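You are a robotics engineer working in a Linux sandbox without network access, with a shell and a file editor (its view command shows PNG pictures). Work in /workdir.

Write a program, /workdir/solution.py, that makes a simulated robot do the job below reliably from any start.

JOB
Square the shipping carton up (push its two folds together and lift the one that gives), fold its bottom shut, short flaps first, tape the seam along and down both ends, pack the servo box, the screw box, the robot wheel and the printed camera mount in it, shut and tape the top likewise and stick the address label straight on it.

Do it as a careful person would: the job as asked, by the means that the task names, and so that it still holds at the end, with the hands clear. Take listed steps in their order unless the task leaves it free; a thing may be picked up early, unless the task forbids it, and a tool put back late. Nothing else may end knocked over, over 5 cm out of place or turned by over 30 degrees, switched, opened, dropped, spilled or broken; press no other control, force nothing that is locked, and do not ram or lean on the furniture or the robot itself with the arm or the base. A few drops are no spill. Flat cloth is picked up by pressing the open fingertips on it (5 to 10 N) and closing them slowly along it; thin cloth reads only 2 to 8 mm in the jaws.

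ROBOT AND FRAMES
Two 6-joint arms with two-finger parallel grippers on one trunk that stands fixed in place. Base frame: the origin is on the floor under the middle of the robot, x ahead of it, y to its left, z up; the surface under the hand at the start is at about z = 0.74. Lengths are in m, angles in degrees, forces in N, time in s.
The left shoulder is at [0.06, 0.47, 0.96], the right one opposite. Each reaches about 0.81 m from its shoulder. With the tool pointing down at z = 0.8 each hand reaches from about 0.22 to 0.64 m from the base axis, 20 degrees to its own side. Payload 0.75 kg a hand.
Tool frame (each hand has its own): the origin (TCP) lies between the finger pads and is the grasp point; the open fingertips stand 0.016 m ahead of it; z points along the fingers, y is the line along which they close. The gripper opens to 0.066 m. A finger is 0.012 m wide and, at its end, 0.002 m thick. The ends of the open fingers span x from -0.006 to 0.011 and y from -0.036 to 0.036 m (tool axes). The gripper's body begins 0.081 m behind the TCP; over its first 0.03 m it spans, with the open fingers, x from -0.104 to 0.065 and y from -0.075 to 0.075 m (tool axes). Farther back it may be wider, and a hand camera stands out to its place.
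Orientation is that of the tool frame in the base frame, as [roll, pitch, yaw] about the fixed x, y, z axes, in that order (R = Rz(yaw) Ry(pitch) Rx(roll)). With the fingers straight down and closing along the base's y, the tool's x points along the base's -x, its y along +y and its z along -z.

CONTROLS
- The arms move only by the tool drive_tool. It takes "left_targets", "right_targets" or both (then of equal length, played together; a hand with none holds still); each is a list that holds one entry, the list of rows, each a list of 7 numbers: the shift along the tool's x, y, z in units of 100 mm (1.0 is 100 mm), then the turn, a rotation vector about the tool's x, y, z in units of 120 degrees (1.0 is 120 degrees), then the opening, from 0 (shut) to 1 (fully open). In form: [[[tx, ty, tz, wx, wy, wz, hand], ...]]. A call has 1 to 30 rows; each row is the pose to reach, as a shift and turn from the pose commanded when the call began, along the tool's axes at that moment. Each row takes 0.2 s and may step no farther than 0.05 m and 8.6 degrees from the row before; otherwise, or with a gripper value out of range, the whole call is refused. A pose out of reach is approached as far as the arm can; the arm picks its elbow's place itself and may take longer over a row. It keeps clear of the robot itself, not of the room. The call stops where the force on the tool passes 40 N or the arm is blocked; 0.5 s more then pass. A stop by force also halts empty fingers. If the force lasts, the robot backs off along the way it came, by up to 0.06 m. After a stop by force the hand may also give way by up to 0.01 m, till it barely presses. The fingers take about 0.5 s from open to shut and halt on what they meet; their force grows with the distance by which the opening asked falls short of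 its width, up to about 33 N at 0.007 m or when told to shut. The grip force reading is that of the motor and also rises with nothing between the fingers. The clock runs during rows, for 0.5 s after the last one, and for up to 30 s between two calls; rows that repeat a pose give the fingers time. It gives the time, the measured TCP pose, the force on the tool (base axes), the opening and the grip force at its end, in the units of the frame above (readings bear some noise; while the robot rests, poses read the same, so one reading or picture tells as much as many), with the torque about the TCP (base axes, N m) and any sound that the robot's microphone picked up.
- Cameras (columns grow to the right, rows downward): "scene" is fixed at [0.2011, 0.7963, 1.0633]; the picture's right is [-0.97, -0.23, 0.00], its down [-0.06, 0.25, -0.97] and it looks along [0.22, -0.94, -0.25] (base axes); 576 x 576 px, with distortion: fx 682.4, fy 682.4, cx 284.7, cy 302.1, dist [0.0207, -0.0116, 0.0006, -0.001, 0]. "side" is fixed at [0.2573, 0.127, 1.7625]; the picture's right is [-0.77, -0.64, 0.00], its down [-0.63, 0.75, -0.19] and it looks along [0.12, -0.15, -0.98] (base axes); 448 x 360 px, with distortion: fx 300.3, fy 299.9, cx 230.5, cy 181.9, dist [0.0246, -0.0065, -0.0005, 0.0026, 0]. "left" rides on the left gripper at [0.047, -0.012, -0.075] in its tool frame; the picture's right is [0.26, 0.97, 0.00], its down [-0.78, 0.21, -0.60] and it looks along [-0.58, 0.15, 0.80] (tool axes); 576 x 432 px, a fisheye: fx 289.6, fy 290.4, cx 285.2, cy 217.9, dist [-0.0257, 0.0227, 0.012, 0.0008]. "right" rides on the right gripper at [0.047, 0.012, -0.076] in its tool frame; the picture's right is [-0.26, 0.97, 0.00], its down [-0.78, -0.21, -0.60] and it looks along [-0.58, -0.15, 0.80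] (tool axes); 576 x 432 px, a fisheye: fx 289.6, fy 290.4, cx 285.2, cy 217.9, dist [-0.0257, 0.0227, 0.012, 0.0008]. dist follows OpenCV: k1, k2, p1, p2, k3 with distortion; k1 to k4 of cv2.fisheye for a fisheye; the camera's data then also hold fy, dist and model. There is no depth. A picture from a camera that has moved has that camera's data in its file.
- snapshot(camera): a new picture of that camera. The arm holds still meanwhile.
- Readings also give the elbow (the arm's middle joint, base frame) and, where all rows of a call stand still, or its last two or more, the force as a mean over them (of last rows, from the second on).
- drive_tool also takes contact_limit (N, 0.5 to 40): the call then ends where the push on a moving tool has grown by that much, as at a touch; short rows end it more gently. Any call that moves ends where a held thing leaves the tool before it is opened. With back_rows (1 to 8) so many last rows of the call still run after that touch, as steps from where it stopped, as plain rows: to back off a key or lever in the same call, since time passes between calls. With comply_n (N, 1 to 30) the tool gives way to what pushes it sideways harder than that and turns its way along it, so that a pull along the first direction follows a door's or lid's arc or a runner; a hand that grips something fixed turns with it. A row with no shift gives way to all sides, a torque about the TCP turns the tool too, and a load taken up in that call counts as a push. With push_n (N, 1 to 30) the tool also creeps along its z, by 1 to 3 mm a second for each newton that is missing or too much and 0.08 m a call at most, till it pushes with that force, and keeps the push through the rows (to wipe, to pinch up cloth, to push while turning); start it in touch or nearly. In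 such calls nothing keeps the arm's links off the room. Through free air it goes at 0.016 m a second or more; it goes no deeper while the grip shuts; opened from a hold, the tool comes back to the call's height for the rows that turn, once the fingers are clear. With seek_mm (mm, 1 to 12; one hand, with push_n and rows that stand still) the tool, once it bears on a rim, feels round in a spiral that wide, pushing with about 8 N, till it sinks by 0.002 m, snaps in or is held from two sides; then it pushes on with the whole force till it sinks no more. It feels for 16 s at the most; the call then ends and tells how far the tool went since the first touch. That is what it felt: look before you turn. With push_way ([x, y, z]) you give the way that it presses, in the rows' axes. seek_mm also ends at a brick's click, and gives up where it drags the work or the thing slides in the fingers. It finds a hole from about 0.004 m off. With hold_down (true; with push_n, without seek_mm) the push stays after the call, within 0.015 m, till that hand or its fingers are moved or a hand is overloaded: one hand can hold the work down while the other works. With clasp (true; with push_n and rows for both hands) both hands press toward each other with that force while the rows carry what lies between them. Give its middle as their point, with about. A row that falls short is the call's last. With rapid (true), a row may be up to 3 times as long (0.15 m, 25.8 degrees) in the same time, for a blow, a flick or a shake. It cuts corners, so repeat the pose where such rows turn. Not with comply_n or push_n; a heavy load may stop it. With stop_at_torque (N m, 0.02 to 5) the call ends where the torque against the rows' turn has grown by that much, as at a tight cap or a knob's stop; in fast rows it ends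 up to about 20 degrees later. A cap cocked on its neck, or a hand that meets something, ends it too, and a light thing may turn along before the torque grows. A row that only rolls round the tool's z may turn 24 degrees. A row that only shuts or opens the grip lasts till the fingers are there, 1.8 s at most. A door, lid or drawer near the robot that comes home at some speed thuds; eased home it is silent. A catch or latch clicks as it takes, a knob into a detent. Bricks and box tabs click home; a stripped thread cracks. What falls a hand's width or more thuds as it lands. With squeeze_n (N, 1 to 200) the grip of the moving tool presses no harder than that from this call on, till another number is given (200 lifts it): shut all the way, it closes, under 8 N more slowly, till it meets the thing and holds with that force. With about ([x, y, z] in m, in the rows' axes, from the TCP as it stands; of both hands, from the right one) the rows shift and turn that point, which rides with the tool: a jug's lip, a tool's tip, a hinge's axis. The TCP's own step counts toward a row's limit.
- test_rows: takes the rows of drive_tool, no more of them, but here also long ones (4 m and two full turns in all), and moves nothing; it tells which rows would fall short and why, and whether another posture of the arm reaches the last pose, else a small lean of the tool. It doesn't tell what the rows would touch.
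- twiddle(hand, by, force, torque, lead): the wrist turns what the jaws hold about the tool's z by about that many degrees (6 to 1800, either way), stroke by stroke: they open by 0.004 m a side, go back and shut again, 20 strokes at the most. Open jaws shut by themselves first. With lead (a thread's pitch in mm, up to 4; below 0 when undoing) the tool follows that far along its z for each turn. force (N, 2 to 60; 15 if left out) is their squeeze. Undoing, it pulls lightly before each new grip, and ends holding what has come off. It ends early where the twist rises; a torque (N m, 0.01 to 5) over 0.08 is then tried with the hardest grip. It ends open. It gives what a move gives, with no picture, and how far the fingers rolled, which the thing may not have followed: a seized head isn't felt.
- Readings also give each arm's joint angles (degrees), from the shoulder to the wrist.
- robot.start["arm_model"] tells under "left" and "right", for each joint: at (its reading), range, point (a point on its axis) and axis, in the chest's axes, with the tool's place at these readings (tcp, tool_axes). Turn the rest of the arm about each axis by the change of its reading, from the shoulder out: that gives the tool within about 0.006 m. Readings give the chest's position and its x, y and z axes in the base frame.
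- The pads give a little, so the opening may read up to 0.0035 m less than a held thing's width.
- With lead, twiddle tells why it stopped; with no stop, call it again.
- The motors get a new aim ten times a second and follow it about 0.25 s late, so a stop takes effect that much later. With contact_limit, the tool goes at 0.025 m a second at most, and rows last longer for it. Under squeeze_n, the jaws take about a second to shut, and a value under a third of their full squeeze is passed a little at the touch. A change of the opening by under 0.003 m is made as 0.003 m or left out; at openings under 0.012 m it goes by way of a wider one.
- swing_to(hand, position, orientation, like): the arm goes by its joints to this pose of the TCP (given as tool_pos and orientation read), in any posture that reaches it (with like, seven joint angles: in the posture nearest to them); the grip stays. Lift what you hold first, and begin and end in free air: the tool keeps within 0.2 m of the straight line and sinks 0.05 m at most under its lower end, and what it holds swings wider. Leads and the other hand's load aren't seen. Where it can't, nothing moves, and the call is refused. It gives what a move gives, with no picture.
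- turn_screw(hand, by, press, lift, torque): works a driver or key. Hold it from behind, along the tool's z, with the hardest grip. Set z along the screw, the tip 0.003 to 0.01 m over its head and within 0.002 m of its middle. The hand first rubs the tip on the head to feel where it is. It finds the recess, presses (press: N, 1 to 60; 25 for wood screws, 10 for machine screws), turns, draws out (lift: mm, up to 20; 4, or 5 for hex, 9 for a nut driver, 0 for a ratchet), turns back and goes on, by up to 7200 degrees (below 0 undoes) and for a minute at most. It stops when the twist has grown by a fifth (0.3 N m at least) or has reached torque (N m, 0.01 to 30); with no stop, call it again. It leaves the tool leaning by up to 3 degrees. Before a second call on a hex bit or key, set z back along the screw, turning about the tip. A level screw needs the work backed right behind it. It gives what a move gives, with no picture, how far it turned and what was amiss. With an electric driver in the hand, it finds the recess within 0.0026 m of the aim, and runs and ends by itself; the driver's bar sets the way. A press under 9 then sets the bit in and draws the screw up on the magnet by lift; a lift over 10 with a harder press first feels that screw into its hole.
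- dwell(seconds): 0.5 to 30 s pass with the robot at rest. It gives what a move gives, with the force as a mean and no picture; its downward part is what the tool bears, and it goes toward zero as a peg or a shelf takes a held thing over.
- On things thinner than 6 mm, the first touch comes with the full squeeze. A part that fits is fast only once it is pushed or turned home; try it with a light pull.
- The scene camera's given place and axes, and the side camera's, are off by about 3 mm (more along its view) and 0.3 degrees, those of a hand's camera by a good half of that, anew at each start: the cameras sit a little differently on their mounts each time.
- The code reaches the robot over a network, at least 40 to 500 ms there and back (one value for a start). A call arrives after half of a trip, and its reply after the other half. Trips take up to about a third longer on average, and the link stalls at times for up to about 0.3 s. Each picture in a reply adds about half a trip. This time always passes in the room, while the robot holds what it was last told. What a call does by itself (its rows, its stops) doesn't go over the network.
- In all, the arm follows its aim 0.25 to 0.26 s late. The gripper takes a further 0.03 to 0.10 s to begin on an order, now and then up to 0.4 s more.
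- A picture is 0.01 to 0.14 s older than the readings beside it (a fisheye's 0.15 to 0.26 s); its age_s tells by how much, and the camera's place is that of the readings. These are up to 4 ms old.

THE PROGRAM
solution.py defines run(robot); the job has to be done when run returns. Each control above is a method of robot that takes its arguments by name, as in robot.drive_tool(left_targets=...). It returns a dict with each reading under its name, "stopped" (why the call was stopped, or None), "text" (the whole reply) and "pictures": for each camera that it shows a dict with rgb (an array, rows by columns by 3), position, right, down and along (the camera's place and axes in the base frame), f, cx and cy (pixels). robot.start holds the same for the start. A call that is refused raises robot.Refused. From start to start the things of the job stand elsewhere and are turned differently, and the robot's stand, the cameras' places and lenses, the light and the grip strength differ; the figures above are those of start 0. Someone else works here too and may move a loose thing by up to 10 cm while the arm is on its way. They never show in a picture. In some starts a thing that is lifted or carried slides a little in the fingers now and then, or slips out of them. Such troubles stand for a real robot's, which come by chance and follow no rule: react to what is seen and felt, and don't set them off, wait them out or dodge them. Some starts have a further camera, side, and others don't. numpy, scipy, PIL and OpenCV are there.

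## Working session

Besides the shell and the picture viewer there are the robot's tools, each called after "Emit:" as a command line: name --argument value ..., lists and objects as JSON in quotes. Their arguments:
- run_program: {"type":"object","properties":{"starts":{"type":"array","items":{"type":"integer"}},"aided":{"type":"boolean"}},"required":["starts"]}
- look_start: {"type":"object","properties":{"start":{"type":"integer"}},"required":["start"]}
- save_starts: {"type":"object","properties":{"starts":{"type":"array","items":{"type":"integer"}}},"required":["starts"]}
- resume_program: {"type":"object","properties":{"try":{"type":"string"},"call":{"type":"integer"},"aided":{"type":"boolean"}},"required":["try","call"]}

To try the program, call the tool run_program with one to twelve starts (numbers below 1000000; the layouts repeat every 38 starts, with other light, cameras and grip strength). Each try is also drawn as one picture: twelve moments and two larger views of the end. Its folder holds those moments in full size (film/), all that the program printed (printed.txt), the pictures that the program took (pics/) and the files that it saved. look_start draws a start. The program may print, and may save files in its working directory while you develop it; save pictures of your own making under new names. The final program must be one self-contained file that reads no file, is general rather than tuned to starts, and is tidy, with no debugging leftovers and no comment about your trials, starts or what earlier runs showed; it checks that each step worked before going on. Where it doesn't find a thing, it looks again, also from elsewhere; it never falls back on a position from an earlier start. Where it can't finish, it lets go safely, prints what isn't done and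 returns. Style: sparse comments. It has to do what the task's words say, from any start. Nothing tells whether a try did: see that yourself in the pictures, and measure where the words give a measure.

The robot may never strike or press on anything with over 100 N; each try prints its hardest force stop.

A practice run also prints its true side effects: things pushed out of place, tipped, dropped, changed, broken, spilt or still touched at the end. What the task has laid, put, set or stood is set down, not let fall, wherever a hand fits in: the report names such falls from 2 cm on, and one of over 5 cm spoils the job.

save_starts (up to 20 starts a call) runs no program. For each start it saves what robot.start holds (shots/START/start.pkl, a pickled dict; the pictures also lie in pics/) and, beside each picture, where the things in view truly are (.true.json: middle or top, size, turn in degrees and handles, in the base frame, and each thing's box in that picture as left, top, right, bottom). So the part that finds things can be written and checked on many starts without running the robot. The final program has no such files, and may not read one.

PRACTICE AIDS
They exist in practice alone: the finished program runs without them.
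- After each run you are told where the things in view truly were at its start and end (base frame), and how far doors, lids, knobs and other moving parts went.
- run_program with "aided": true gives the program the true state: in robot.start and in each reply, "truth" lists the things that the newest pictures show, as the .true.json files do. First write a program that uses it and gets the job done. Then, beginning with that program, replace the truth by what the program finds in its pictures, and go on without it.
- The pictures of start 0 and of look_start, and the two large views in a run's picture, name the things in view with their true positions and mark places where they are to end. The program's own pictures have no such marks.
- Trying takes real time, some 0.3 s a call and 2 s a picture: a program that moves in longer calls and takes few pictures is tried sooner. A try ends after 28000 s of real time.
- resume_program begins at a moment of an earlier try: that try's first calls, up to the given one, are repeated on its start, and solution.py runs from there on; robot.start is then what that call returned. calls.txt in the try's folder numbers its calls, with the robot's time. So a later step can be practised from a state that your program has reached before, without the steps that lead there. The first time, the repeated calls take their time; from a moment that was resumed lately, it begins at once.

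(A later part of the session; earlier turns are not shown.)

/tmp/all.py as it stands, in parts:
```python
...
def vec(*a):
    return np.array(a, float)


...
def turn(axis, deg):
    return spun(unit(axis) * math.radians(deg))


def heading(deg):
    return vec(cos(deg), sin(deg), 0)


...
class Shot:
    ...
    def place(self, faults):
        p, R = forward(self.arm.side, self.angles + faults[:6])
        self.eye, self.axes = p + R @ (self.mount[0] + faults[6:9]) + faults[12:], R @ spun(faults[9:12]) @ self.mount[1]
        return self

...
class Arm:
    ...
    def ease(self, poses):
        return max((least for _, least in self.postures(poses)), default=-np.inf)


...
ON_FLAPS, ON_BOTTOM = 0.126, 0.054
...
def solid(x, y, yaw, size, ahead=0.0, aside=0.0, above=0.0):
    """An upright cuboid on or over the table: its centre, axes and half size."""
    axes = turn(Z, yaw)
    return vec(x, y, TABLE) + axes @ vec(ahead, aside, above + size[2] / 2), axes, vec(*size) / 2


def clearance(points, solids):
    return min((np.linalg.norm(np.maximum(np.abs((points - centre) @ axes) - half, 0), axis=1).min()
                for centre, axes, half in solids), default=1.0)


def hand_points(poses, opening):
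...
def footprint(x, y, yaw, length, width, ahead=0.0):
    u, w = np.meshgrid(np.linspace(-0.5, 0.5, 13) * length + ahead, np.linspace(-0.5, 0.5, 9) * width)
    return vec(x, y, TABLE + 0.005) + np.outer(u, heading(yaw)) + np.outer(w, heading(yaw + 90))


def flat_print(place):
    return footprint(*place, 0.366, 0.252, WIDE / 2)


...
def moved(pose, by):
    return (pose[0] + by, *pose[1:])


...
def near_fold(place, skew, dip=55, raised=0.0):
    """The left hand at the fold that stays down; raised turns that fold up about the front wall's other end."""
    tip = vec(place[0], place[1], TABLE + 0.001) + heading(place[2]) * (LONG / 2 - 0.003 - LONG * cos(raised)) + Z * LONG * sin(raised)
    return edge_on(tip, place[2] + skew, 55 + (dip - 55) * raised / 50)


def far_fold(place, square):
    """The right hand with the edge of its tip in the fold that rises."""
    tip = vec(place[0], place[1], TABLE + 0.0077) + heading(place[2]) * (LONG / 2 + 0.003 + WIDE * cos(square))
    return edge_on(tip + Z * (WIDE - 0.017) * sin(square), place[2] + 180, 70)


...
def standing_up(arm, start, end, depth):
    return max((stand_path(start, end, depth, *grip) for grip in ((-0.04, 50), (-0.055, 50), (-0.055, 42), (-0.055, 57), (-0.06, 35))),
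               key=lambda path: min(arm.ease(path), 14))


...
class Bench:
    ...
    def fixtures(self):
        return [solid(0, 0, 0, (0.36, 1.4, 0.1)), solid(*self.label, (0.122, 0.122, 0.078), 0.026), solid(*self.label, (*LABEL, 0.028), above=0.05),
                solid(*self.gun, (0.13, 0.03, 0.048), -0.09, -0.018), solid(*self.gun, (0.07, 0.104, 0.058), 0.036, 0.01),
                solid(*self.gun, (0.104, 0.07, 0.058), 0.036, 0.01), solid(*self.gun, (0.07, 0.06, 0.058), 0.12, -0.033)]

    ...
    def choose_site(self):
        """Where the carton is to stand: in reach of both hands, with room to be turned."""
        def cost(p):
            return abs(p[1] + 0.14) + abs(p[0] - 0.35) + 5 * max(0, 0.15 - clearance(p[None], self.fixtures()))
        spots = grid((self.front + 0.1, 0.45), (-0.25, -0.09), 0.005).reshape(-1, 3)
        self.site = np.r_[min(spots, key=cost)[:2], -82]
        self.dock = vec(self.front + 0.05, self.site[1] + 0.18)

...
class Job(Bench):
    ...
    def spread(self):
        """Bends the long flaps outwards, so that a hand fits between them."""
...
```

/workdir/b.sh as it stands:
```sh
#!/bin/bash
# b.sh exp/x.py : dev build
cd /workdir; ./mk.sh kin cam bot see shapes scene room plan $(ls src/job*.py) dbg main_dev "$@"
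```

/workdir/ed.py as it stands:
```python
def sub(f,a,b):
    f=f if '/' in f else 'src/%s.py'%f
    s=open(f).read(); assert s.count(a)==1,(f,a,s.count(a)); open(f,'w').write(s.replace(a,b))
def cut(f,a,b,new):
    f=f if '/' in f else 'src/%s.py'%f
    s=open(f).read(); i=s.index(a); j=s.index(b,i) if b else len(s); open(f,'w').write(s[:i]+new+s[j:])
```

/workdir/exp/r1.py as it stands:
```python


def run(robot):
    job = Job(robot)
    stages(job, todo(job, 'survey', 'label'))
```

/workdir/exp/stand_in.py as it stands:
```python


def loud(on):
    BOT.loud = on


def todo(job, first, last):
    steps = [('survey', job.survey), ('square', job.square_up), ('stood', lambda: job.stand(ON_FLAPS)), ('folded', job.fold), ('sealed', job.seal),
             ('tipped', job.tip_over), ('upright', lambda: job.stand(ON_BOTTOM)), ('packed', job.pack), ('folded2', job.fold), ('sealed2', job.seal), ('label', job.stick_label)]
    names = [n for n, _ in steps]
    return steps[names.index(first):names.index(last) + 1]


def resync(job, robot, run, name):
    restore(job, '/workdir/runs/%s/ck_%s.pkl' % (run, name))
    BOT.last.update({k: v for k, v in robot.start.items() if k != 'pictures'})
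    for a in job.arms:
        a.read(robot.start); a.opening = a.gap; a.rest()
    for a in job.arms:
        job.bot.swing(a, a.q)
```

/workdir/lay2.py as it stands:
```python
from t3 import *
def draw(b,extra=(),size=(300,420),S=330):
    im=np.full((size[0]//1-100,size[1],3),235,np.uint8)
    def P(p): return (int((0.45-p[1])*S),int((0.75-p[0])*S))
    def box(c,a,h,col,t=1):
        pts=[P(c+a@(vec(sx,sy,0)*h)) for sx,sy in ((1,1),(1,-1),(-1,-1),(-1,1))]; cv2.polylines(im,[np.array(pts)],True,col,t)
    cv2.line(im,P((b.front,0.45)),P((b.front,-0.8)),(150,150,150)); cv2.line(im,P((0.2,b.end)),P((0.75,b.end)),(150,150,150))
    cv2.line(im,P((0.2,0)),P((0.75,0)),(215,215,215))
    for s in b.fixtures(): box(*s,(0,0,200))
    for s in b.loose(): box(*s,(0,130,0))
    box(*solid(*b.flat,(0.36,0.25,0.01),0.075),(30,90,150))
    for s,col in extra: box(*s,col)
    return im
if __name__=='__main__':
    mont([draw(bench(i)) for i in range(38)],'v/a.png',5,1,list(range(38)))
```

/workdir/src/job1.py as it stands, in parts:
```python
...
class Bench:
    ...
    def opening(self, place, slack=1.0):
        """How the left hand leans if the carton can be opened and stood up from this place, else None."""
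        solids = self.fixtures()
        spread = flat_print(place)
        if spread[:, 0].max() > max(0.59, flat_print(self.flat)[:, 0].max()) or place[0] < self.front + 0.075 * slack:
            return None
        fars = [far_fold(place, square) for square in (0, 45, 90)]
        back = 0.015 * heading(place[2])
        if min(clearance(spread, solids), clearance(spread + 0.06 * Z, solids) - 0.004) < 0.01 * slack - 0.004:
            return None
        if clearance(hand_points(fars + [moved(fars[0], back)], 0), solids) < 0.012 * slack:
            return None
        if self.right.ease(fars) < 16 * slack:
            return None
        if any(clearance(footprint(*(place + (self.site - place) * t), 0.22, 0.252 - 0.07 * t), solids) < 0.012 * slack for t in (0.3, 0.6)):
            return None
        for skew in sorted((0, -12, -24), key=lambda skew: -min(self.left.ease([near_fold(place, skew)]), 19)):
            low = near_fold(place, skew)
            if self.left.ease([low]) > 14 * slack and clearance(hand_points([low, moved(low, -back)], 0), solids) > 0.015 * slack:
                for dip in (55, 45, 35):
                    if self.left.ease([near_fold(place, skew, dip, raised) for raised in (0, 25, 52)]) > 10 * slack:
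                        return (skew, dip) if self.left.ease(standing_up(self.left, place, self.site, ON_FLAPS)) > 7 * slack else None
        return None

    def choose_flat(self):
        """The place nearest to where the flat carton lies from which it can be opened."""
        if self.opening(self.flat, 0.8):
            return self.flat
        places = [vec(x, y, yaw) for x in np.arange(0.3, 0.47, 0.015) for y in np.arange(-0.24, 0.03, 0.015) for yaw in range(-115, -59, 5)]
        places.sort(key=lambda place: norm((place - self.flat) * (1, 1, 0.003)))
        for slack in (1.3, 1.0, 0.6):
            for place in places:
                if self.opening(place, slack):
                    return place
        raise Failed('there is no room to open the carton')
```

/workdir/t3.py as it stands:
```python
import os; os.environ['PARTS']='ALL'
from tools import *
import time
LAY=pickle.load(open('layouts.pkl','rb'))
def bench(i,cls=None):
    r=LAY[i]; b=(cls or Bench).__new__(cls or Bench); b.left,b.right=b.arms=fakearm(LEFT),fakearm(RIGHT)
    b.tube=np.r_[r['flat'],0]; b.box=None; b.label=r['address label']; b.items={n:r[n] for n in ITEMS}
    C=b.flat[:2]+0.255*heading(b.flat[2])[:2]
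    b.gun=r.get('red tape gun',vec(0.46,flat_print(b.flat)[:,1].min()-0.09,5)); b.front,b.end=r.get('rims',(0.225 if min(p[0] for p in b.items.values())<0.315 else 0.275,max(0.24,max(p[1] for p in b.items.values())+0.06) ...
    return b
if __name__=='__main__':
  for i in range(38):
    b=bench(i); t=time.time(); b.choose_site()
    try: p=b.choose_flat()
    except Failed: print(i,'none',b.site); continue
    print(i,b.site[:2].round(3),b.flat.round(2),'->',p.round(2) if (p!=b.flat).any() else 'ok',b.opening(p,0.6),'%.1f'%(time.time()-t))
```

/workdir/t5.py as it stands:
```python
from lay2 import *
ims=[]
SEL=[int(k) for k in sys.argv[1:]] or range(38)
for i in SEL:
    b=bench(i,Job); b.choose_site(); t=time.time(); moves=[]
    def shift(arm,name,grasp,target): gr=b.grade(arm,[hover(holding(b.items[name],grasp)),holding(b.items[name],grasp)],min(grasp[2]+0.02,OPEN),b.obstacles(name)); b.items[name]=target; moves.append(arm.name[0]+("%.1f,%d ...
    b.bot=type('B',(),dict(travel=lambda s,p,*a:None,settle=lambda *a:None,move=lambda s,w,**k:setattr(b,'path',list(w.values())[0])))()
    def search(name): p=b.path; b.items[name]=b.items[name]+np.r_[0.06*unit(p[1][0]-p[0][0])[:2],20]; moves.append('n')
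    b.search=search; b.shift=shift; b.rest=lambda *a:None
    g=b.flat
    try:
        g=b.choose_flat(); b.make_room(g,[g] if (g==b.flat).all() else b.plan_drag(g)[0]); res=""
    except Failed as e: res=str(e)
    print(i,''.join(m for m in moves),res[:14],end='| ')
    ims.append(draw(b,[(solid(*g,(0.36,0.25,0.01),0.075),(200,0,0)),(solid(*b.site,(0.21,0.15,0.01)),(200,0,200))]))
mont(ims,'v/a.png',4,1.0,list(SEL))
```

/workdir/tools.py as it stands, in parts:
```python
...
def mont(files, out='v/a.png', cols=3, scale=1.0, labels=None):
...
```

```bash
cd /workdir && cat > t25.py <<'EOF'
from lay2 import *
b=bench(24,Job); b.choose_site(); print(b.flat,b.label,b.gun,b.front,b.end,b.site,b.items)
import collections
def why(self,place,slack):
    solids = self.fixtures(); spread = flat_print(place)
    if spread[:, 0].max() > max(0.59, flat_print(self.flat)[:, 0].max()) or place[0] < self.front + 0.075 * slack: return 'range'
    fars = [far_fold(place, square) for square in (0, 45, 90)]; back = 0.015 * heading(place[2])
    if min(clearance(spread, solids), clearance(spread + 0.06 * Z, solids) - 0.004) < 0.01 * slack - 0.004: return 'spread'
    if clearance(hand_points(fars + [moved(fars[0], back)], 0), solids) < 0.012 * slack: return 'rhand'
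    if self.right.ease(fars) < 16 * slack: return 'rease'
    if any(clearance(footprint(*(place + (self.site - place) * t), 0.22, 0.252 - 0.07 * t), solids) < 0.012 * slack for t in (0.3, 0.6)): return 'way'
    r=[]
    for skew in (0,-12,-24):
        low = near_fold(place, skew)
        r.append('%d/%d/%d'%(max(-9,self.left.ease([low])),1000*clearance(hand_points([low, moved(low, -back)], 0), solids),max(-9,max(self.left.ease([near_fold(place, skew, dip, raised) for raised in (0, 25, 52)]) for dip in (55,45,35)))))
    return 'left '+' '.join(r)+' up %d'%max(-9,self.left.ease(standing_up(self.left, place, self.site, ON_FLAPS)))
C=collections.Counter(); L=[]
for x in np.arange(0.28,0.47,0.015):
  for y in np.arange(-0.27,0.03,0.015):
    for yaw in range(-115,-59,5):
        w=why(b,vec(x,y,yaw),0.6); C[w.split()[0]]+=1
        if w.startswith('left'): L.append((round(y,3),round(x,3),yaw,w))
print(C)
for l in sorted(L)[::-1][:14]: print(*l)
mont([draw(b,[(solid(*b.site,(0.21,0.15,0.01)),(200,0,200))])],'v/b.png',1,1.0)
mont(['shots/24/pics/000_scene.png']+glob.glob('shots/24/pics/000_side.png')+['v/b.png'],'v/a.png',3,1.0)
EOF
python3 t25.py; ls shots/24/pics
```

```text
[  0.431   -0.2216 -92.    ] [ 0.446 -0.032 14.   ] [  0.4836  -0.6538 -13.7327] 0.22 0.23500000000000001 [  0.35  -0.23 -82.  ] {'servo box': array([ 0.328, -0.037, 38.   ]), 'screw box': array([  0.332,   0.066, -88.   ]), 'robot wheel': array([  0.443,   0.118, 111.   ]), 'camera mount': array([   0.366,    0.194, -122.   ])}
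Counter({'spread': 2250, 'range': 798, 'left': 223, 'way': 5})
-0.21 0.445 -90 left 0/0/-9 -9/0/-9 -9/0/-9 up 5
-0.21 0.43 -100 left -9/0/-9 -9/0/-9 -9/0/-9 up -9
-0.21 0.415 -90 left 5/0/5 0/0/-9 -9/0/-9 up 6
-0.21 0.415 -105 left -9/0/-9 -9/0/-9 -9/0/-9 up -9
-0.21 0.4 -95 left 4/0/4 -3/0/-9 -9/0/-9 up 3
-0.21 0.4 -100 left 0/0/-9 -9/0/-9 -9/0/-9 up -9
-0.21 0.4 -105 left -9/0/-9 -9/0/-9 -9/0/-9 up -9
-0.21 0.4 -110 left -9/0/-9 -9/0/-9 -9/0/-9 up -9
-0.21 0.385 -100 left 3/0/3 -7/0/-9 -9/0/-9 up -9
-0.21 0.385 -105 left -3/0/-9 -9/0/-9 -9/0/-9 up -9
-0.21 0.37 -95 left 9/0/9 4/0/-9 -5/0/-9 up 4
-0.21 0.37 -100 left 5/0/5 -1/0/-9 -9/0/-9 up 0
-0.21 0.355 -95 left 11/0/11 6/0/6 0/0/-9 up 4
-0.21 0.355 -100 left 8/0/8 2/0/-9 -9/0/-9 up 0
000_left.json
000_left.png
000_left.true.json
000_right.json
000_right.png
000_right.true.json
000_scene.json
000_scene.png
000_scene.true.json
000_side.json
000_side.png
000_side.true.json
```

View /workdir/v/a.png

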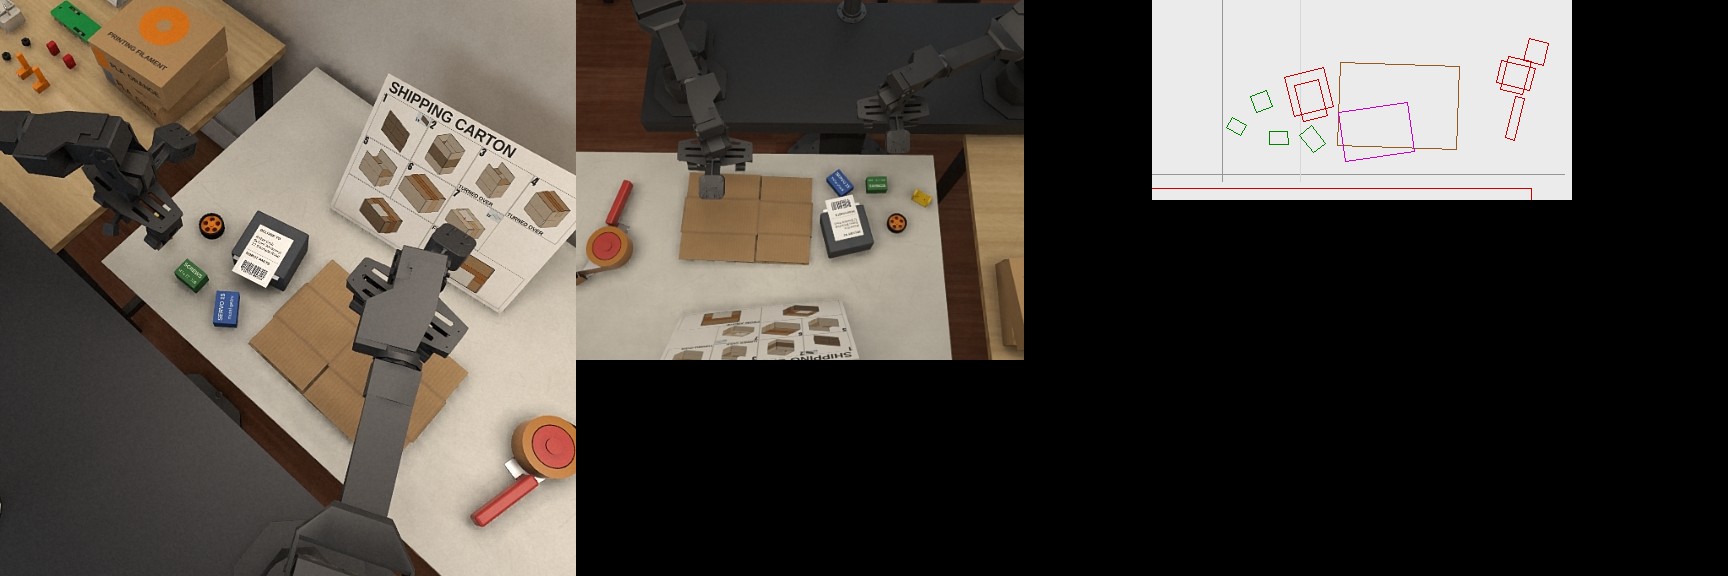

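```bash
cd /workdir && cat > t25.py <<'EOF'
from lay2 import *
b=bench(24,Job); b.choose_site()
solids=b.fixtures(); L=[]
for x in np.arange(0.265,0.40,0.015):
  for y in np.arange(-0.285,-0.15,0.015):
    for yaw in range(-105,-44,5):
        place=vec(x,y,yaw); spread=flat_print(place)
        sp=min(clearance(spread, solids[1:]), clearance(spread + 0.06 * Z, solids[1:]) - 0.004); st=clearance(spread, solids[:1])
        if sp<0.003 or st<0.003: continue
        fars = [far_fold(place, square) for square in (0, 45, 90)]; back = 0.015 * heading(yaw)
        rc=clearance(hand_points(fars + [moved(fars[0], back)], 0), solids); re=b.right.ease(fars)
        if rc<0.004 or re<8: continue
        for skew in (12,0,-12):
          for flip in (0,180):
            f=lambda p:(p[0],p[1]@turn(Z,flip))
            low=f(near_fold(place,skew)); le=b.left.ease([low]); lc=clearance(hand_points([low, moved(low, -back)], 0), solids)
            if le<4 or lc<0.004: continue
            ra=max(b.left.ease([f(near_fold(place, skew, dip, raised)) for raised in (0, 25, 52)]) for dip in (55,45,35))
            up=b.left.ease(standing_up(b.left, place, b.site, ON_FLAPS))
            L.append((min(le/14,lc/0.015,ra/10,up/7,sp/0.008,st/0.008),round(x,3),round(y,3),yaw,skew,flip,'le %d lc %d ra %d up %d sp %d st %d'%(le,lc*1e3,max(ra,-9),max(up,-9),sp*1e3,st*1e3)))
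for fl in (0,180):
  for l in sorted([l for l in L if l[5]==fl])[::-1][:8]: print('%.2f'%l[0],*l[1:])
EOF
python3 t25.py
```

```text
0.85 0.34 -0.255 -75 12 0 le 11 lc 19 ra 11 up 8 sp 15 st 10
0.61 0.34 -0.27 -75 12 0 le 8 lc 22 ra 8 up 4 sp 30 st 10
0.52 0.355 -0.27 -75 12 0 le 7 lc 9 ra 7 up 4 sp 33 st 25
0.41 0.355 -0.255 -75 12 0 le 10 lc 6 ra 10 up 8 sp 19 st 25
0.37 0.34 -0.27 -80 12 0 le 8 lc 5 ra 8 up 9 sp 41 st 17
0.35 0.325 -0.285 -85 12 0 le 5 lc 5 ra 5 up 9 sp 64 st 10
0.34 0.34 -0.27 -75 0 0 le 8 lc 5 ra 8 up 4 sp 30 st 10
0.29 0.355 -0.24 -75 12 0 le 13 lc 4 ra 13 up 9 sp 4 st 25
0.98 0.34 -0.24 -85 12 180 le 13 lc 15 ra 13 up 9 sp 20 st 25
0.97 0.325 -0.24 -85 0 180 le 13 lc 15 ra 13 up 9 sp 20 st 10
0.97 0.34 -0.24 -80 0 180 le 13 lc 17 ra 13 up 9 sp 12 st 17
0.94 0.355 -0.24 -80 12 180 le 13 lc 19 ra 13 up 9 sp 13 st 32
0.89 0.325 -0.24 -90 12 180 le 13 lc 13 ra 13 up 9 sp 29 st 19
0.88 0.37 -0.24 -75 12 180 le 12 lc 19 ra 12 up 9 sp 8 st 40
0.79 0.325 -0.255 -90 12 180 le 11 lc 17 ra 11 up 9 sp 43 st 19
0.78 0.34 -0.255 -85 12 180 le 10 lc 19 ra 10 up 9 sp 35 st 25
```

```bash
cd /workdir && python3 - <<'EOF'
from ed import *
sub('job1', "for skew in sorted((0, -12, -24), key=lambda skew: -min(self.left.ease([near_fold(place, skew)]), 19)):", "for skew in sorted((0, -12, -24), key=lambda skew: -min(self.left.ease([near_fold(place, skew)]), 19)) + [12]:")
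sub('job1', "for y in np.arange(-0.24, 0.03, 0.015)", "for y in np.arange(-0.27, 0.03, 0.015)")
sub('job1', "for slack in (1.3, 1.0, 0.6):", "for slack in (1.3, 1.0, 0.8, 0.6):")
EOF
python3 t3.py | cut -c1-100 | tr -s ' ' | awk '{printf "%s | ", $0}' | sed 's/\[//g; s/\]//g; s/0\.\([0-9]\)/.\1/g'; python3 t5.py 24; ./b.sh exp/stand_in.py exp/r1.py
```

```text
0  .35 -.14  .43 -.12 -117.  ->  .38 -.07 -95.  (-24, 55) .4 | 1  .375 -.14   .39 -.04 -77.  -> ok (-12, 55) .1 | 2  .375 -.14   .46 -.22 -112.  ->  .41 -.18 -80.  (12, 55) 2.0 | 3  .35 -.14  .46 -.1 -109.  ->  .44 -.09 -100.  (0, 55) .2 | 4  .35 -.14  .43 0. -92.  ->  .42 -.01 -95.  (0, 55) .2 | 5  .35 -.14  .35 -.1 -63.  -> ok (-24, 55) .1 | 6  .375 -.14   .46 -.09 -97.  ->  .44 -.09 -95.  (0, 55) .1 | 7  .35 -.14  .4 -.15 -68.  ->  .41 -.09 -70.  (-24, 55) .3 | 8  .375 -.14   .52 -.25 -123.  ->  .41 -.15 -90.  (0, 55) 1.0 | 9  .35 -.14  .41 -.14 -111.  ->  .38 -.15 -100.  (0, 55) .3 | 10  .35 -.14  .42 -.22 -90.  ->  .36 -.18 -95.  (12, 55) .5 | 11  .375 -.14   .4 -.09 -68.  -> ok (-24, 55) .1 | 12  .38 -.14  .42 -.16 -90.  ->  .41 -.15 -90.  (12, 55) .1 | 13  .375 -.14   .55 -.18 -101.  ->  .41 -.15 -90.  (0, 55) .6 | 14  .35 -.14  .38 -.06 -115.  ->  .38 -.07 -95.  (0, 55) .3 | 15  .375 -.14   .41 -.12 -66.  -> ok (-24, 55) .1 | 16  .35 -.14  .39 -.17 -108.  ->  .38 -.15 -100.  (0, 55) .2 | 17  .375 -.14   .4 -.25 -68.  ->  .38 -.19 -70.  (-12, 45) .2 | 18  .35 -.155  .44 -.2 -106.  ->  .34 -.22 -75.  (0, 45) 2.8 | 19  .35 -.14  .38 -.15 -71.  -> ok (-24, 55) .1 | 20  .375 -.14   .42 -.19 -77.  ->  .38 -.18 -85.  (0, 55) .2 | 21  .375 -.14   .46 -.2 -91.  ->  .38 -.18 -90.  (-12, 45) .4 | 22  .375 -.14   .46 -.18 -90.  ->  .41 -.15 -90.  (0, 55) .2 | 23  .35 -.14  .41 -.06 -85.  -> ok (0, 55) .2 | 24  .35 -.23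  .43 -.22 -92.  ->  .34 -.26 -75.  (12, 35) 3.8 | 25  .375 -.14   .42 -.05 -69.  -> ok (-24, 55) .1 | 26  .375 -.14   .52 -.12 -90.  ->  .44 -.1 -95.  (0, 55) .2 | 27  .35 -.14  .4 -.15 -106.  ->  .38 -.16 -95.  (0, 55) .3 | 28  .375 -.14   .49 -.22 -81.  ->  .42 -.15 -70.  (-12, 55) .5 | 29  .375 -.14   .52 -.13 -95.  ->  .41 -.12 -95.  (-24, 35) .4 | 30  .35 -.14  .42 -.22 -90.  ->  .38 -.18 -85.  (0, 55) .3 | 31  .375 -.14   .45 -.12 -67.  -> ok (-12, 55) .1 | 32  .35 -.14  .35 -.19 -81.  -> ok (-12, 55) .1 | 33  .35 -.14  .41 -.17 -105.  ->  .39 -.15 -95.  (0, 55) .2 | 34  .375 -.14   .45 -.08 -82.  ->  .38 -.07 -85.  (-12, 55) .3 | 35  .35 -.14  .38 -.15 -100.  -> ok (0, 55) .1 | 36  .35 -.14  .42 -.22 -90.  ->  .38 -.18 -85.  (0, 55) .4 | 37  .35 -.14  .36 -.12 -5.  ->  .36 -.03 -85.  (-12, 55) .6 | servo box [0.27 0.16 0.  ]
24 l | 
```

Emit:
run_program --starts '[62,45,3,48,50,9,11,13,14,17,19,20]' --aided true

```text
start 62: the program ran to its end; ended at 1034 s after 531 calls; force stops 1, the hardest at 42 N; side effects: none; picture: runs/080_start62/film.png
truly, at the start (base frame, m): shipping carton middle [0.431, -0.221, 0.742], turned -92.0 degrees; servo box middle [0.328, -0.037, 0.754], turned 38.0 degrees; shipping carton inside top [0.386, -0.22, 0.818], turned -92.0 degrees; screw box middle [0.332, 0.066, 0.756], turned -88.0 degrees; robot wheel middle [0.443, 0.118, 0.751], turned 111.0 degrees; printed camera mount middle [0.366, 0.194, 0.757], turned -122.0 degrees; address label middle [0.447, -0.032, 0.815], turned -76.0 degrees; shipping carton left bottom flap middle [0.347, -0.189, 0.748], turned to 0.0 degrees (shut 90.0, open 0.0); shipping carton front bottom flap middle [0.342, -0.219, 0.742], turned to 0.0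 degrees (shut 90.0, open 0.0); shipping carton left wall middle [0.432, -0.191, 0.748], turned to 2.0 degrees (shut 90.0, open 0.0); shipping carton back bottom flap middle [0.337, -0.369, 0.751], turned to 0.0 degrees (shut 90.0, open 0.0); shipping carton left top flap middle [0.517, -0.194, 0.748], turned to 0.0 degrees (shut 90.0, open 0.0); shipping carton back wall middle [0.426, -0.371, 0.751], turned to 178.0 degrees (shut 90.0, open 0.0); shipping carton front top flap middle [0.52, -0.224, 0.742], turned to 0.0 degrees (shut 90.0, open 0.0); label feeder middle [0.472, -0.026, 0.777], turned -76.0 degrees; shipping carton right bottom flap middle [0.34, -0.399, 0.744], turned to -0.0 degrees (shut 90.0, open 0.0)
truly, at the end (base frame, m): shipping carton middle [0.435, -0.216, 0.866], turned -68.0 degrees; servo box middle [0.284, 0.162, 0.754], turned 0.0 degrees; shipping carton inside top [0.507, -0.188, 0.911], turned -68.0 degrees; screw box middle [0.332, 0.066, 0.756], turned -88.0 degrees; robot wheel middle [0.443, 0.118, 0.751], turned 111.0 degrees; printed camera mount middle [0.366, 0.194, 0.757], turned -122.0 degrees; address label middle [0.447, -0.032, 0.815], turned -76.0 degrees; shipping carton left bottom flap middle [0.469, -0.093, 0.951], turned to -1.3 degrees (shut 90.0, open 0.0); shipping carton front bottom flap middle [0.436, -0.216, 0.955], turned to 0.1 degrees (shut 90.0, open 0.0); shipping carton left wall middle [0.47, -0.094, 0.866], turned to 85.3 degrees (shut 90.0, open 0.0); shipping carton right bottom flap middle [0.548, -0.293, 0.951], turned to 0.0 degrees (shut 90.0, open 0.0); shipping carton back bottom flap middle [0.582, -0.171, 0.955], turned to 0.9 degrees (shut 90.0, open 0.0); shipping carton right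 wall middle [0.548, -0.293, 0.866], turned to 85.3 degrees (shut 90.0, open 0.0); label feeder middle [0.472, -0.026, 0.777], turned -76.0 degrees; shipping carton back wall middle [0.582, -0.171, 0.866], turned to 94.7 degrees (shut 90.0, open 0.0); shipping carton left top flap middle [0.47, -0.094, 0.782], turned to 0.2 degrees (shut 90.0, open 0.0)
truly, parts that move: shipping carton left bottom flap turns from 90 (shut) to 0 (open) degrees: 0 at the start, -2.2 to 0.1 on the way, -1.3 at the end; shipping carton front bottom flap turns from 90 (shut) to 0 (open) degrees: 0 at the start, 0 to 0.2 on the way, 0.1 at the end; shipping carton left wall turns from 90 (shut) to 0 (open) degrees: 2 at the start, 2 to 135 on the way, 85.3 at the end; shipping carton back bottom flap turns from 90 (shut) to 0 (open) degrees: 0 at the start, -11.6 to 1 on the way, 0.9 at the end; shipping carton left top flap turns from 90 (shut) to 0 (open) degrees: 0 at the start, -0.6 to 0.2 on the way, 0.2 at the end; shipping carton back wall turns from 90 (shut) to 0 (open) degrees: 178 at the start, 45 to 178 on the way, 94.7 at the end; shipping carton front top flap turns from 90 (shut) to 0 (open) degrees: 0 at the start, 0 to 2.1 on the way, 1.1 at the end; shipping carton right bottom flap turns from 90 (shut) to 0 (open) degrees: -0 at the start, -0 to -0 on the way, 0 at the end
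FAILED Failed('the left hand cannot reach [ 0.44 -0.1   1.04]')

start 45: the program ran to its end; ended at 1567 s after 993 calls; force stops 0; side effects: order label is still touched; picture: runs/080_start45/film.png
truly, at the start (base frame, m): shipping carton middle [0.399, -0.148, 0.742], turned -68.0 degrees; servo box middle [0.302, 0.04, 0.754], turned 161.0 degrees; shipping carton inside top [0.357, -0.164, 0.818], turned -68.0 degrees; screw box middle [0.402, 0.144, 0.756], turned -20.0 degrees; robot wheel middle [0.409, 0.03, 0.751], turned 21.0 degrees; printed camera mount middle [0.565, 0.007, 0.757], turned -36.0 degrees; address label middle [0.559, 0.131, 0.815], turned -65.0 degrees; shipping carton back wall middle [0.454, -0.287, 0.751], turned to 178.0 degrees (shut 90.0, open 0.0); shipping carton back bottom flap middle [0.372, -0.32, 0.751], turned to 0.0 degrees (shut 90.0, open 0.0); shipping carton right bottom flap middle [0.387, -0.346, 0.744], turned to -0.0 degrees (shut 90.0, open 0.0); shipping carton back top flap middle [0.537, -0.254, 0.751], turned to 0.0 degrees (shut 90.0, open 0.0); shipping carton right top flap middle [0.544, -0.283, 0.744], turned to -0.0 degrees (shut 90.0, open 0.0); red tape gun middle [0.417, -0.477, 0.769], turned 11.0 degrees; shipping carton left wall middle [0.387, -0.12, 0.748], turned to 2.0 degrees (shut 90.0, open 0.0); shipping carton left top flap middle [0.466, -0.088, 0.748], turned to 0.0 degrees (shut 90.0, open 0.0); leaflet middle [0.725, -0.276, 0.873], turned -80.0 degrees
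truly, at the end (base frame, m): shipping carton middle [0.43, -0.139, 0.792], turned -93.0 degrees; servo box middle [0.316, -0.158, 0.76], turned -92.0 degrees; shipping carton inside top [0.354, -0.135, 0.748], turned -93.0 degrees; screw box middle [0.392, -0.163, 0.762], turned -91.0 degrees; robot wheel middle [0.391, -0.092, 0.758], turned 134.0 degrees; printed camera mount middle [0.32, -0.1, 0.765], turned -4.0 degrees; address label middle [0.484, 0.224, 0.969], turned 145.0 degrees; shipping carton right top flap middle [0.348, -0.206, 0.839], turned to 89.9 degrees (shut 90.0, open 0.0); label feeder middle [0.582, 0.142, 0.777], turned -65.0 degrees; shipping carton right wall middle [0.347, -0.244, 0.792], turned to 87.8 degrees (shut 90.0, open 0.0); shipping carton back top flap middle [0.315, -0.138, 0.843], turned to 90.2 degrees (shut 90.0, open 0.0); shipping carton front top flap middle [0.392, -0.137, 0.843], turned to 90.2 degrees (shut 90.0, open 0.0); red tape gun middle [0.424, -0.448, 0.769], turned 14.0 degrees; shipping carton left top flap middle [0.359, -0.069, 0.839], turned to 89.9 degrees (shut 90.0, open 0.0); shipping carton left wall middle [0.36, -0.031, 0.792], turned to 87.8 degrees (shut 90.0, open 0.0); shipping carton back wall middle [0.277, -0.136, 0.792], turned to 92.2 degrees (shut 90.0, open 0.0)
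truly, parts that move: shipping carton back wall turns from 90 (shut) to 0 (open) degrees: 178 at the start, 45 to 178 on the way, 92.2 at the end; shipping carton back bottom flap turns from 90 (shut) to 0 (open) degrees: 0 at the start, -11 to 90.3 on the way, 90 at the end; shipping carton right bottom flap turns from 90 (shut) to 0 (open) degrees: -0 at the start, -0 to 152.8 on the way, 89.7 at the end; shipping carton back top flap turns from 90 (shut) to 0 (open) degrees: 0 at the start, -60.6 to 90.3 on the way, 90.2 at the end; shipping carton right top flap turns from 90 (shut) to 0 (open) degrees: -0 at the start, -0 to 148.4 on the way, 89.9 at the end; shipping carton left wall turns from 90 (shut) to 0 (open) degrees: 2 at the start, 2 to 135 on the way, 87.8 at the end; shipping carton left top flap turns from 90 (shut) to 0 (open) degrees: 0 at the start, 0 to 150.9 on the way, 89.9 at the end; shipping carton left bottom flap turns from 90 (shut) to 0 (open) degrees: 0 at the start, 0 to 172 on the way, 89.7 at the end
FAILED Failed('the label is not on its feeder')

start 3: the program ran to its end; ended at 1337 s after 888 calls; force stops 0; side effects: none; picture: runs/080_start3/film.png
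truly, at the start (base frame, m): servo box middle [0.302, 0.055, 0.754], turned -160.0 degrees; shipping carton inside top [0.415, -0.084, 0.818], turned -109.0 degrees; screw box middle [0.322, 0.291, 0.756], turned -98.0 degrees; robot wheel middle [0.372, 0.178, 0.751], turned -68.0 degrees; printed camera mount middle [0.438, 0.083, 0.757], turned 93.0 degrees; address label middle [0.496, 0.291, 0.815], turned -86.0 degrees; shipping carton front bottom flap middle [0.373, -0.069, 0.742], turned to 0.0 degrees (shut 90.0, open 0.0); shipping carton left bottom flap middle [0.387, -0.042, 0.748], turned to 0.0 degrees (shut 90.0, open 0.0); shipping carton back bottom flap middle [0.324, -0.211, 0.751], turned to 0.0 degrees (shut 90.0, open 0.0); shipping carton right bottom flap middle [0.318, -0.24, 0.744], turned to -0.0 degrees (shut 90.0, open 0.0); shipping carton left wall middle [0.467, -0.07, 0.748], turned to 2.0 degrees (shut 90.0, open 0.0); shipping carton back wall middle [0.408, -0.24, 0.751], turned to 178.0 degrees (shut 90.0, open 0.0); shipping carton right wall middle [0.398, -0.268, 0.744], turned to 2.0 degrees (shut 90.0, open 0.0); shipping carton left top flap middle [0.547, -0.098, 0.748], turned to 0.0 degrees (shut 90.0, open 0.0); shipping carton front top flap middle [0.541, -0.128, 0.742], turned to 0.0 degrees (shut 90.0, open 0.0); shipping carton back top flap middle [0.492, -0.269, 0.751], turned to -0.0 degrees (shut 90.0, open 0.0)
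truly, at the end (base frame, m): shipping carton middle [0.428, -0.143, 0.792], turned -100.0 degrees; shipping carton inside top [0.352, -0.13, 0.748], turned -100.0 degrees; screw box middle [0.388, -0.155, 0.762], turned 85.0 degrees; robot wheel middle [0.39, -0.092, 0.758], turned 17.0 degrees; printed camera mount middle [0.319, -0.096, 0.765], turned 173.0 degrees; address label middle [0.321, -0.129, 0.845], turned 172.0 degrees; shipping carton right top flap middle [0.338, -0.201, 0.838], turned to 91.1 degrees (shut 90.0, open 0.0); shipping carton right wall middle [0.334, -0.239, 0.792], turned to 87.5 degrees (shut 90.0, open 0.0); shipping carton back top flap middle [0.313, -0.13, 0.843], turned to 90.3 degrees (shut 90.0, open 0.0); shipping carton front top flap middle [0.39, -0.137, 0.843], turned to 90.3 degrees (shut 90.0, open 0.0); red tape gun middle [0.451, -0.433, 0.769], turned -4.0 degrees; shipping carton back wall middle [0.275, -0.124, 0.792], turned to 92.5 degrees (shut 90.0, open 0.0); label feeder middle [0.522, 0.293, 0.777], turned -86.0 degrees; shipping carton left top flap middle [0.364, -0.066, 0.839], turned to 90.0 degrees (shut 90.0, open 0.0); shipping carton back bottom flap middle [0.313, -0.13, 0.742], turned to 90.0 degrees (shut 90.0, open 0.0); shipping carton front bottom flap middle [0.39, -0.137, 0.742], turned to 90.0 degrees (shut 90.0, open 0.0)
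truly, parts that move: shipping carton front bottom flap turns from 90 (shut) to 0 (open) degrees: 0 at the start, -1 to 90.3 on the way, 90 at the end; shipping carton left bottom flap turns from 90 (shut) to 0 (open) degrees: 0 at the start, 0 to 152.6 on the way, 89.7 at the end; shipping carton back bottom flap turns from 90 (shut) to 0 (open) degrees: 0 at the start, -8.4 to 90.3 on the way, 90 at the end; shipping carton right bottom flap turns from 90 (shut) to 0 (open) degrees: -0 at the start, -0 to 155.4 on the way, 89.7 at the end; shipping carton left wall turns from 90 (shut) to 0 (open) degrees: 2 at the start, 2 to 135 on the way, 87.5 at the end; shipping carton back wall turns from 90 (shut) to 0 (open) degrees: 178 at the start, 45 to 178 on the way, 92.5 at the end; shipping carton right wall turns from 90 (shut) to 0 (open) degrees: 2 at the start, 2 to 135 on the way, 87.5 at the end; shipping carton left top flap turns from 90 (shut) to 0 (open) degrees: 0 at the start, 0 to 151.3 on the way, 90 at the end

start 48: the program ran to its end; ended at 1522 s after 1061 calls; force stops 0; side effects: order label is still touched; order label does not stay where it was left; picture: runs/080_start48/film.png
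truly, at the start (base frame, m): shipping carton middle [0.415, -0.225, 0.742], turned -90.0 degrees; servo box middle [0.32, 0.165, 0.754], turned 62.0 degrees; shipping carton inside top [0.37, -0.225, 0.818], turned -90.0 degrees; screw box middle [0.422, 0.062, 0.756], turned -65.0 degrees; robot wheel middle [0.295, 0.071, 0.751], turned -43.0 degrees; printed camera mount middle [0.495, 0.114, 0.757], turned -165.0 degrees; address label middle [0.54, 0.0, 0.815], turned -90.0 degrees; label feeder middle [0.566, 0.0, 0.777], turned -90.0 degrees; shipping carton left bottom flap middle [0.33, -0.195, 0.748], turned to 0.0 degrees (shut 90.0, open 0.0); shipping carton front bottom flap middle [0.326, -0.225, 0.742], turned to 0.0 degrees (shut 90.0, open 0.0); shipping carton left wall middle [0.415, -0.195, 0.748], turned to 2.0 degrees (shut 90.0, open 0.0); shipping carton back bottom flap middle [0.326, -0.375, 0.751], turned to 0.0 degrees (shut 90.0, open 0.0); shipping carton back wall middle [0.415, -0.375, 0.751], turned to 178.0 degrees (shut 90.0, open 0.0); shipping carton right bottom flap middle [0.33, -0.405, 0.744], turned to -0.0 degrees (shut 90.0, open 0.0); shipping carton right wall middle [0.415, -0.405, 0.744], turned to 2.0 degrees (shut 90.0, open 0.0); shipping carton left top flap middle [0.5, -0.195, 0.748], turned to 0.0 degrees (shut 90.0, open 0.0)
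truly, at the end (base frame, m): shipping carton middle [0.426, -0.156, 0.792], turned -97.0 degrees; servo box middle [0.305, -0.181, 0.761], turned 82.0 degrees; shipping carton inside top [0.349, -0.147, 0.748], turned -97.0 degrees; screw box middle [0.383, -0.162, 0.762], turned -98.0 degrees; robot wheel middle [0.386, -0.106, 0.758], turned 72.0 degrees; printed camera mount middle [0.313, -0.127, 0.761], turned 171.0 degrees; address label middle [0.489, 0.098, 0.982], turned 137.0 degrees; shipping carton right top flap middle [0.343, -0.213, 0.839], turned to 89.7 degrees (shut 90.0, open 0.0); shipping carton left top flap middle [0.357, -0.076, 0.839], turned to 89.7 degrees (shut 90.0, open 0.0); shipping carton right wall middle [0.337, -0.25, 0.792], turned to 91.8 degrees (shut 90.0, open 0.0); shipping carton left wall middle [0.363, -0.038, 0.792], turned to 91.8 degrees (shut 90.0, open 0.0); label feeder middle [0.566, 0.0, 0.777], turned -90.0 degrees; shipping carton back top flap middle [0.312, -0.137, 0.843], turned to 90.0 degrees (shut 90.0, open 0.0); shipping carton front top flap middle [0.388, -0.152, 0.843], turned to 90.0 degrees (shut 90.0, open 0.0); shipping carton back wall middle [0.274, -0.133, 0.792], turned to 88.2 degrees (shut 90.0, open 0.0); shipping carton left bottom flap middle [0.357, -0.076, 0.745], turned to 89.7 degrees (shut 90.0, open 0.0)
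truly, parts that move: shipping carton left bottom flap turns from 90 (shut) to 0 (open) degrees: 0 at the start, 0 to 163.3 on the way, 89.7 at the end; shipping carton front bottom flap turns from 90 (shut) to 0 (open) degrees: 0 at the start, 0 to 90.4 on the way, 90 at the end; shipping carton left wall turns from 90 (shut) to 0 (open) degrees: 2 at the start, 2 to 135 on the way, 91.8 at the end; shipping carton back bottom flap turns from 90 (shut) to 0 (open) degrees: 0 at the start, -8.6 to 90.3 on the way, 90 at the end; shipping carton back wall turns from 90 (shut) to 0 (open) degrees: 178 at the start, 45 to 178 on the way, 88.2 at the end; shipping carton right bottom flap turns from 90 (shut) to 0 (open) degrees: -0 at the start, -0 to 154.4 on the way, 89.7 at the end; shipping carton right wall turns from 90 (shut) to 0 (open) degrees: 2 at the start, 2 to 135 on the way, 91.8 at the end; shipping carton left top flap turns from 90 (shut) to 0 (open) degrees: 0 at the start, 0 to 157.7 on the way, 89.7 at the end
FAILED Failed('the label is not on its feeder')

start 50: the program ran to its end; ended at 1330 s after 884 calls; force stops 0; side effects: none; picture: runs/080_start50/film.png
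truly, at the start (base frame, m): shipping carton middle [0.42, -0.156, 0.742], turned -90.0 degrees; servo box middle [0.352, 0.071, 0.754], turned 174.0 degrees; shipping carton inside top [0.375, -0.156, 0.818], turned -90.0 degrees; screw box middle [0.35, -0.006, 0.756], turned -94.0 degrees; robot wheel middle [0.465, 0.078, 0.751], turned -90.0 degrees; printed camera mount middle [0.556, 0.154, 0.757], turned 26.0 degrees; address label middle [0.566, 0.05, 0.815], turned -91.0 degrees; shipping carton back bottom flap middle [0.331, -0.306, 0.751], turned to 0.0 degrees (shut 90.0, open 0.0); shipping carton back wall middle [0.42, -0.306, 0.751], turned to 178.0 degrees (shut 90.0, open 0.0); shipping carton front bottom flap middle [0.331, -0.156, 0.742], turned to 0.0 degrees (shut 90.0, open 0.0); shipping carton right bottom flap middle [0.335, -0.336, 0.744], turned to -0.0 degrees (shut 90.0, open 0.0); shipping carton left bottom flap middle [0.335, -0.126, 0.748], turned to 0.0 degrees (shut 90.0, open 0.0); shipping carton right wall middle [0.42, -0.336, 0.744], turned to 2.0 degrees (shut 90.0, open 0.0); shipping carton left wall middle [0.42, -0.126, 0.748], turned to 2.0 degrees (shut 90.0, open 0.0); shipping carton back top flap middle [0.509, -0.306, 0.751], turned to 0.0 degrees (shut 90.0, open 0.0); shipping carton front top flap middle [0.509, -0.156, 0.742], turned to 0.0 degrees (shut 90.0, open 0.0)
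truly, at the end (base frame, m): shipping carton middle [0.327, -0.145, 0.792], turned 100.0 degrees; servo box middle [0.432, -0.092, 0.761], turned 100.0 degrees; shipping carton inside top [0.402, -0.131, 0.748], turned 100.0 degrees; screw box middle [0.363, -0.122, 0.762], turned 99.0 degrees; robot wheel middle [0.377, -0.184, 0.758], turned -143.0 degrees; printed camera mount middle [0.444, -0.165, 0.765], turned 10.0 degrees; address label middle [0.566, 0.05, 0.815], turned -91.0 degrees; shipping carton front top flap middle [0.306, -0.148, 0.875], turned to -33.2 degrees (shut 90.0, open 0.0); shipping carton right top flap middle [0.389, -0.067, 0.842], turned to 85.1 degrees (shut 90.0, open 0.0); shipping carton left top flap middle [0.417, -0.202, 0.842], turned to 86.3 degrees (shut 90.0, open 0.0); shipping carton back top flap middle [0.496, -0.121, 0.877], turned to -25.9 degrees (shut 90.0, open 0.0); shipping carton right wall middle [0.385, -0.029, 0.792], turned to 92.4 degrees (shut 90.0, open 0.0); shipping carton left wall middle [0.422, -0.24, 0.792], turned to 92.4 degrees (shut 90.0, open 0.0); shipping carton back wall middle [0.479, -0.124, 0.792], turned to 87.6 degrees (shut 90.0, open 0.0); shipping carton right bottom flap middle [0.389, -0.067, 0.745], turned to 89.8 degrees (shut 90.0, open 0.0); shipping carton left bottom flap middle [0.417, -0.202, 0.746], turned to 89.8 degrees (shut 90.0, open 0.0)
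truly, parts that move: shipping carton back bottom flap turns from 90 (shut) to 0 (open) degrees: 0 at the start, -7.6 to 90.3 on the way, 90.1 at the end; shipping carton back wall turns from 90 (shut) to 0 (open) degrees: 178 at the start, 45 to 178 on the way, 87.6 at the end; shipping carton front bottom flap turns from 90 (shut) to 0 (open) degrees: 0 at the start, -0.2 to 90.3 on the way, 90.1 at the end; shipping carton right bottom flap turns from 90 (shut) to 0 (open) degrees: -0 at the start, -0 to 153.6 on the way, 89.8 at the end; shipping carton left bottom flap turns from 90 (shut) to 0 (open) degrees: 0 at the start, 0 to 155.4 on the way, 89.8 at the end; shipping carton right wall turns from 90 (shut) to 0 (open) degrees: 2 at the start, 2 to 135 on the way, 92.4 at the end; shipping carton left wall turns from 90 (shut) to 0 (open) degrees: 2 at the start, 2 to 135 on the way, 92.4 at the end; shipping carton back top flap turns from 90 (shut) to 0 (open) degrees: 0 at the start, -58.2 to 5.7 on the way, -25.9 at the end
FAILED Failed('the right hand cannot reach [ 0.56 -0.1   0.97]')

start 9: the program ran to its end; ended at 1472 s after 1069 calls; force stops 1, the hardest at 41 N; side effects: none; picture: runs/080_start9/film.png
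truly, at the start (base frame, m): shipping carton middle [0.409, -0.137, 0.742], turned -111.0 degrees; servo box middle [0.329, 0.258, 0.754], turned -133.0 degrees; shipping carton inside top [0.367, -0.121, 0.818], turned -111.0 degrees; screw box middle [0.312, 0.117, 0.756], turned 95.0 degrees; robot wheel middle [0.438, 0.05, 0.751], turned -105.0 degrees; printed camera mount middle [0.449, 0.181, 0.757], turned -19.0 degrees; address label middle [0.561, 0.134, 0.815], turned -106.0 degrees; shipping carton left wall middle [0.42, -0.109, 0.748], turned to 2.0 degrees (shut 90.0, open 0.0); shipping carton left bottom flap middle [0.341, -0.078, 0.748], turned to 0.0 degrees (shut 90.0, open 0.0); shipping carton front bottom flap middle [0.326, -0.105, 0.742], turned to 0.0 degrees (shut 90.0, open 0.0); shipping carton left top flap middle [0.499, -0.14, 0.748], turned to 0.0 degrees (shut 90.0, open 0.0); shipping carton front top flap middle [0.492, -0.17, 0.742], turned to 0.0 degrees (shut 90.0, open 0.0); shipping carton back wall middle [0.354, -0.277, 0.751], turned to 178.0 degrees (shut 90.0, open 0.0); shipping carton back bottom flap middle [0.272, -0.245, 0.751], turned to 0.0 degrees (shut 90.0, open 0.0); shipping carton back top flap middle [0.437, -0.309, 0.751], turned to 0.0 degrees (shut 90.0, open 0.0); shipping carton right bottom flap middle [0.264, -0.274, 0.744], turned to -0.0 degrees (shut 90.0, open 0.0)
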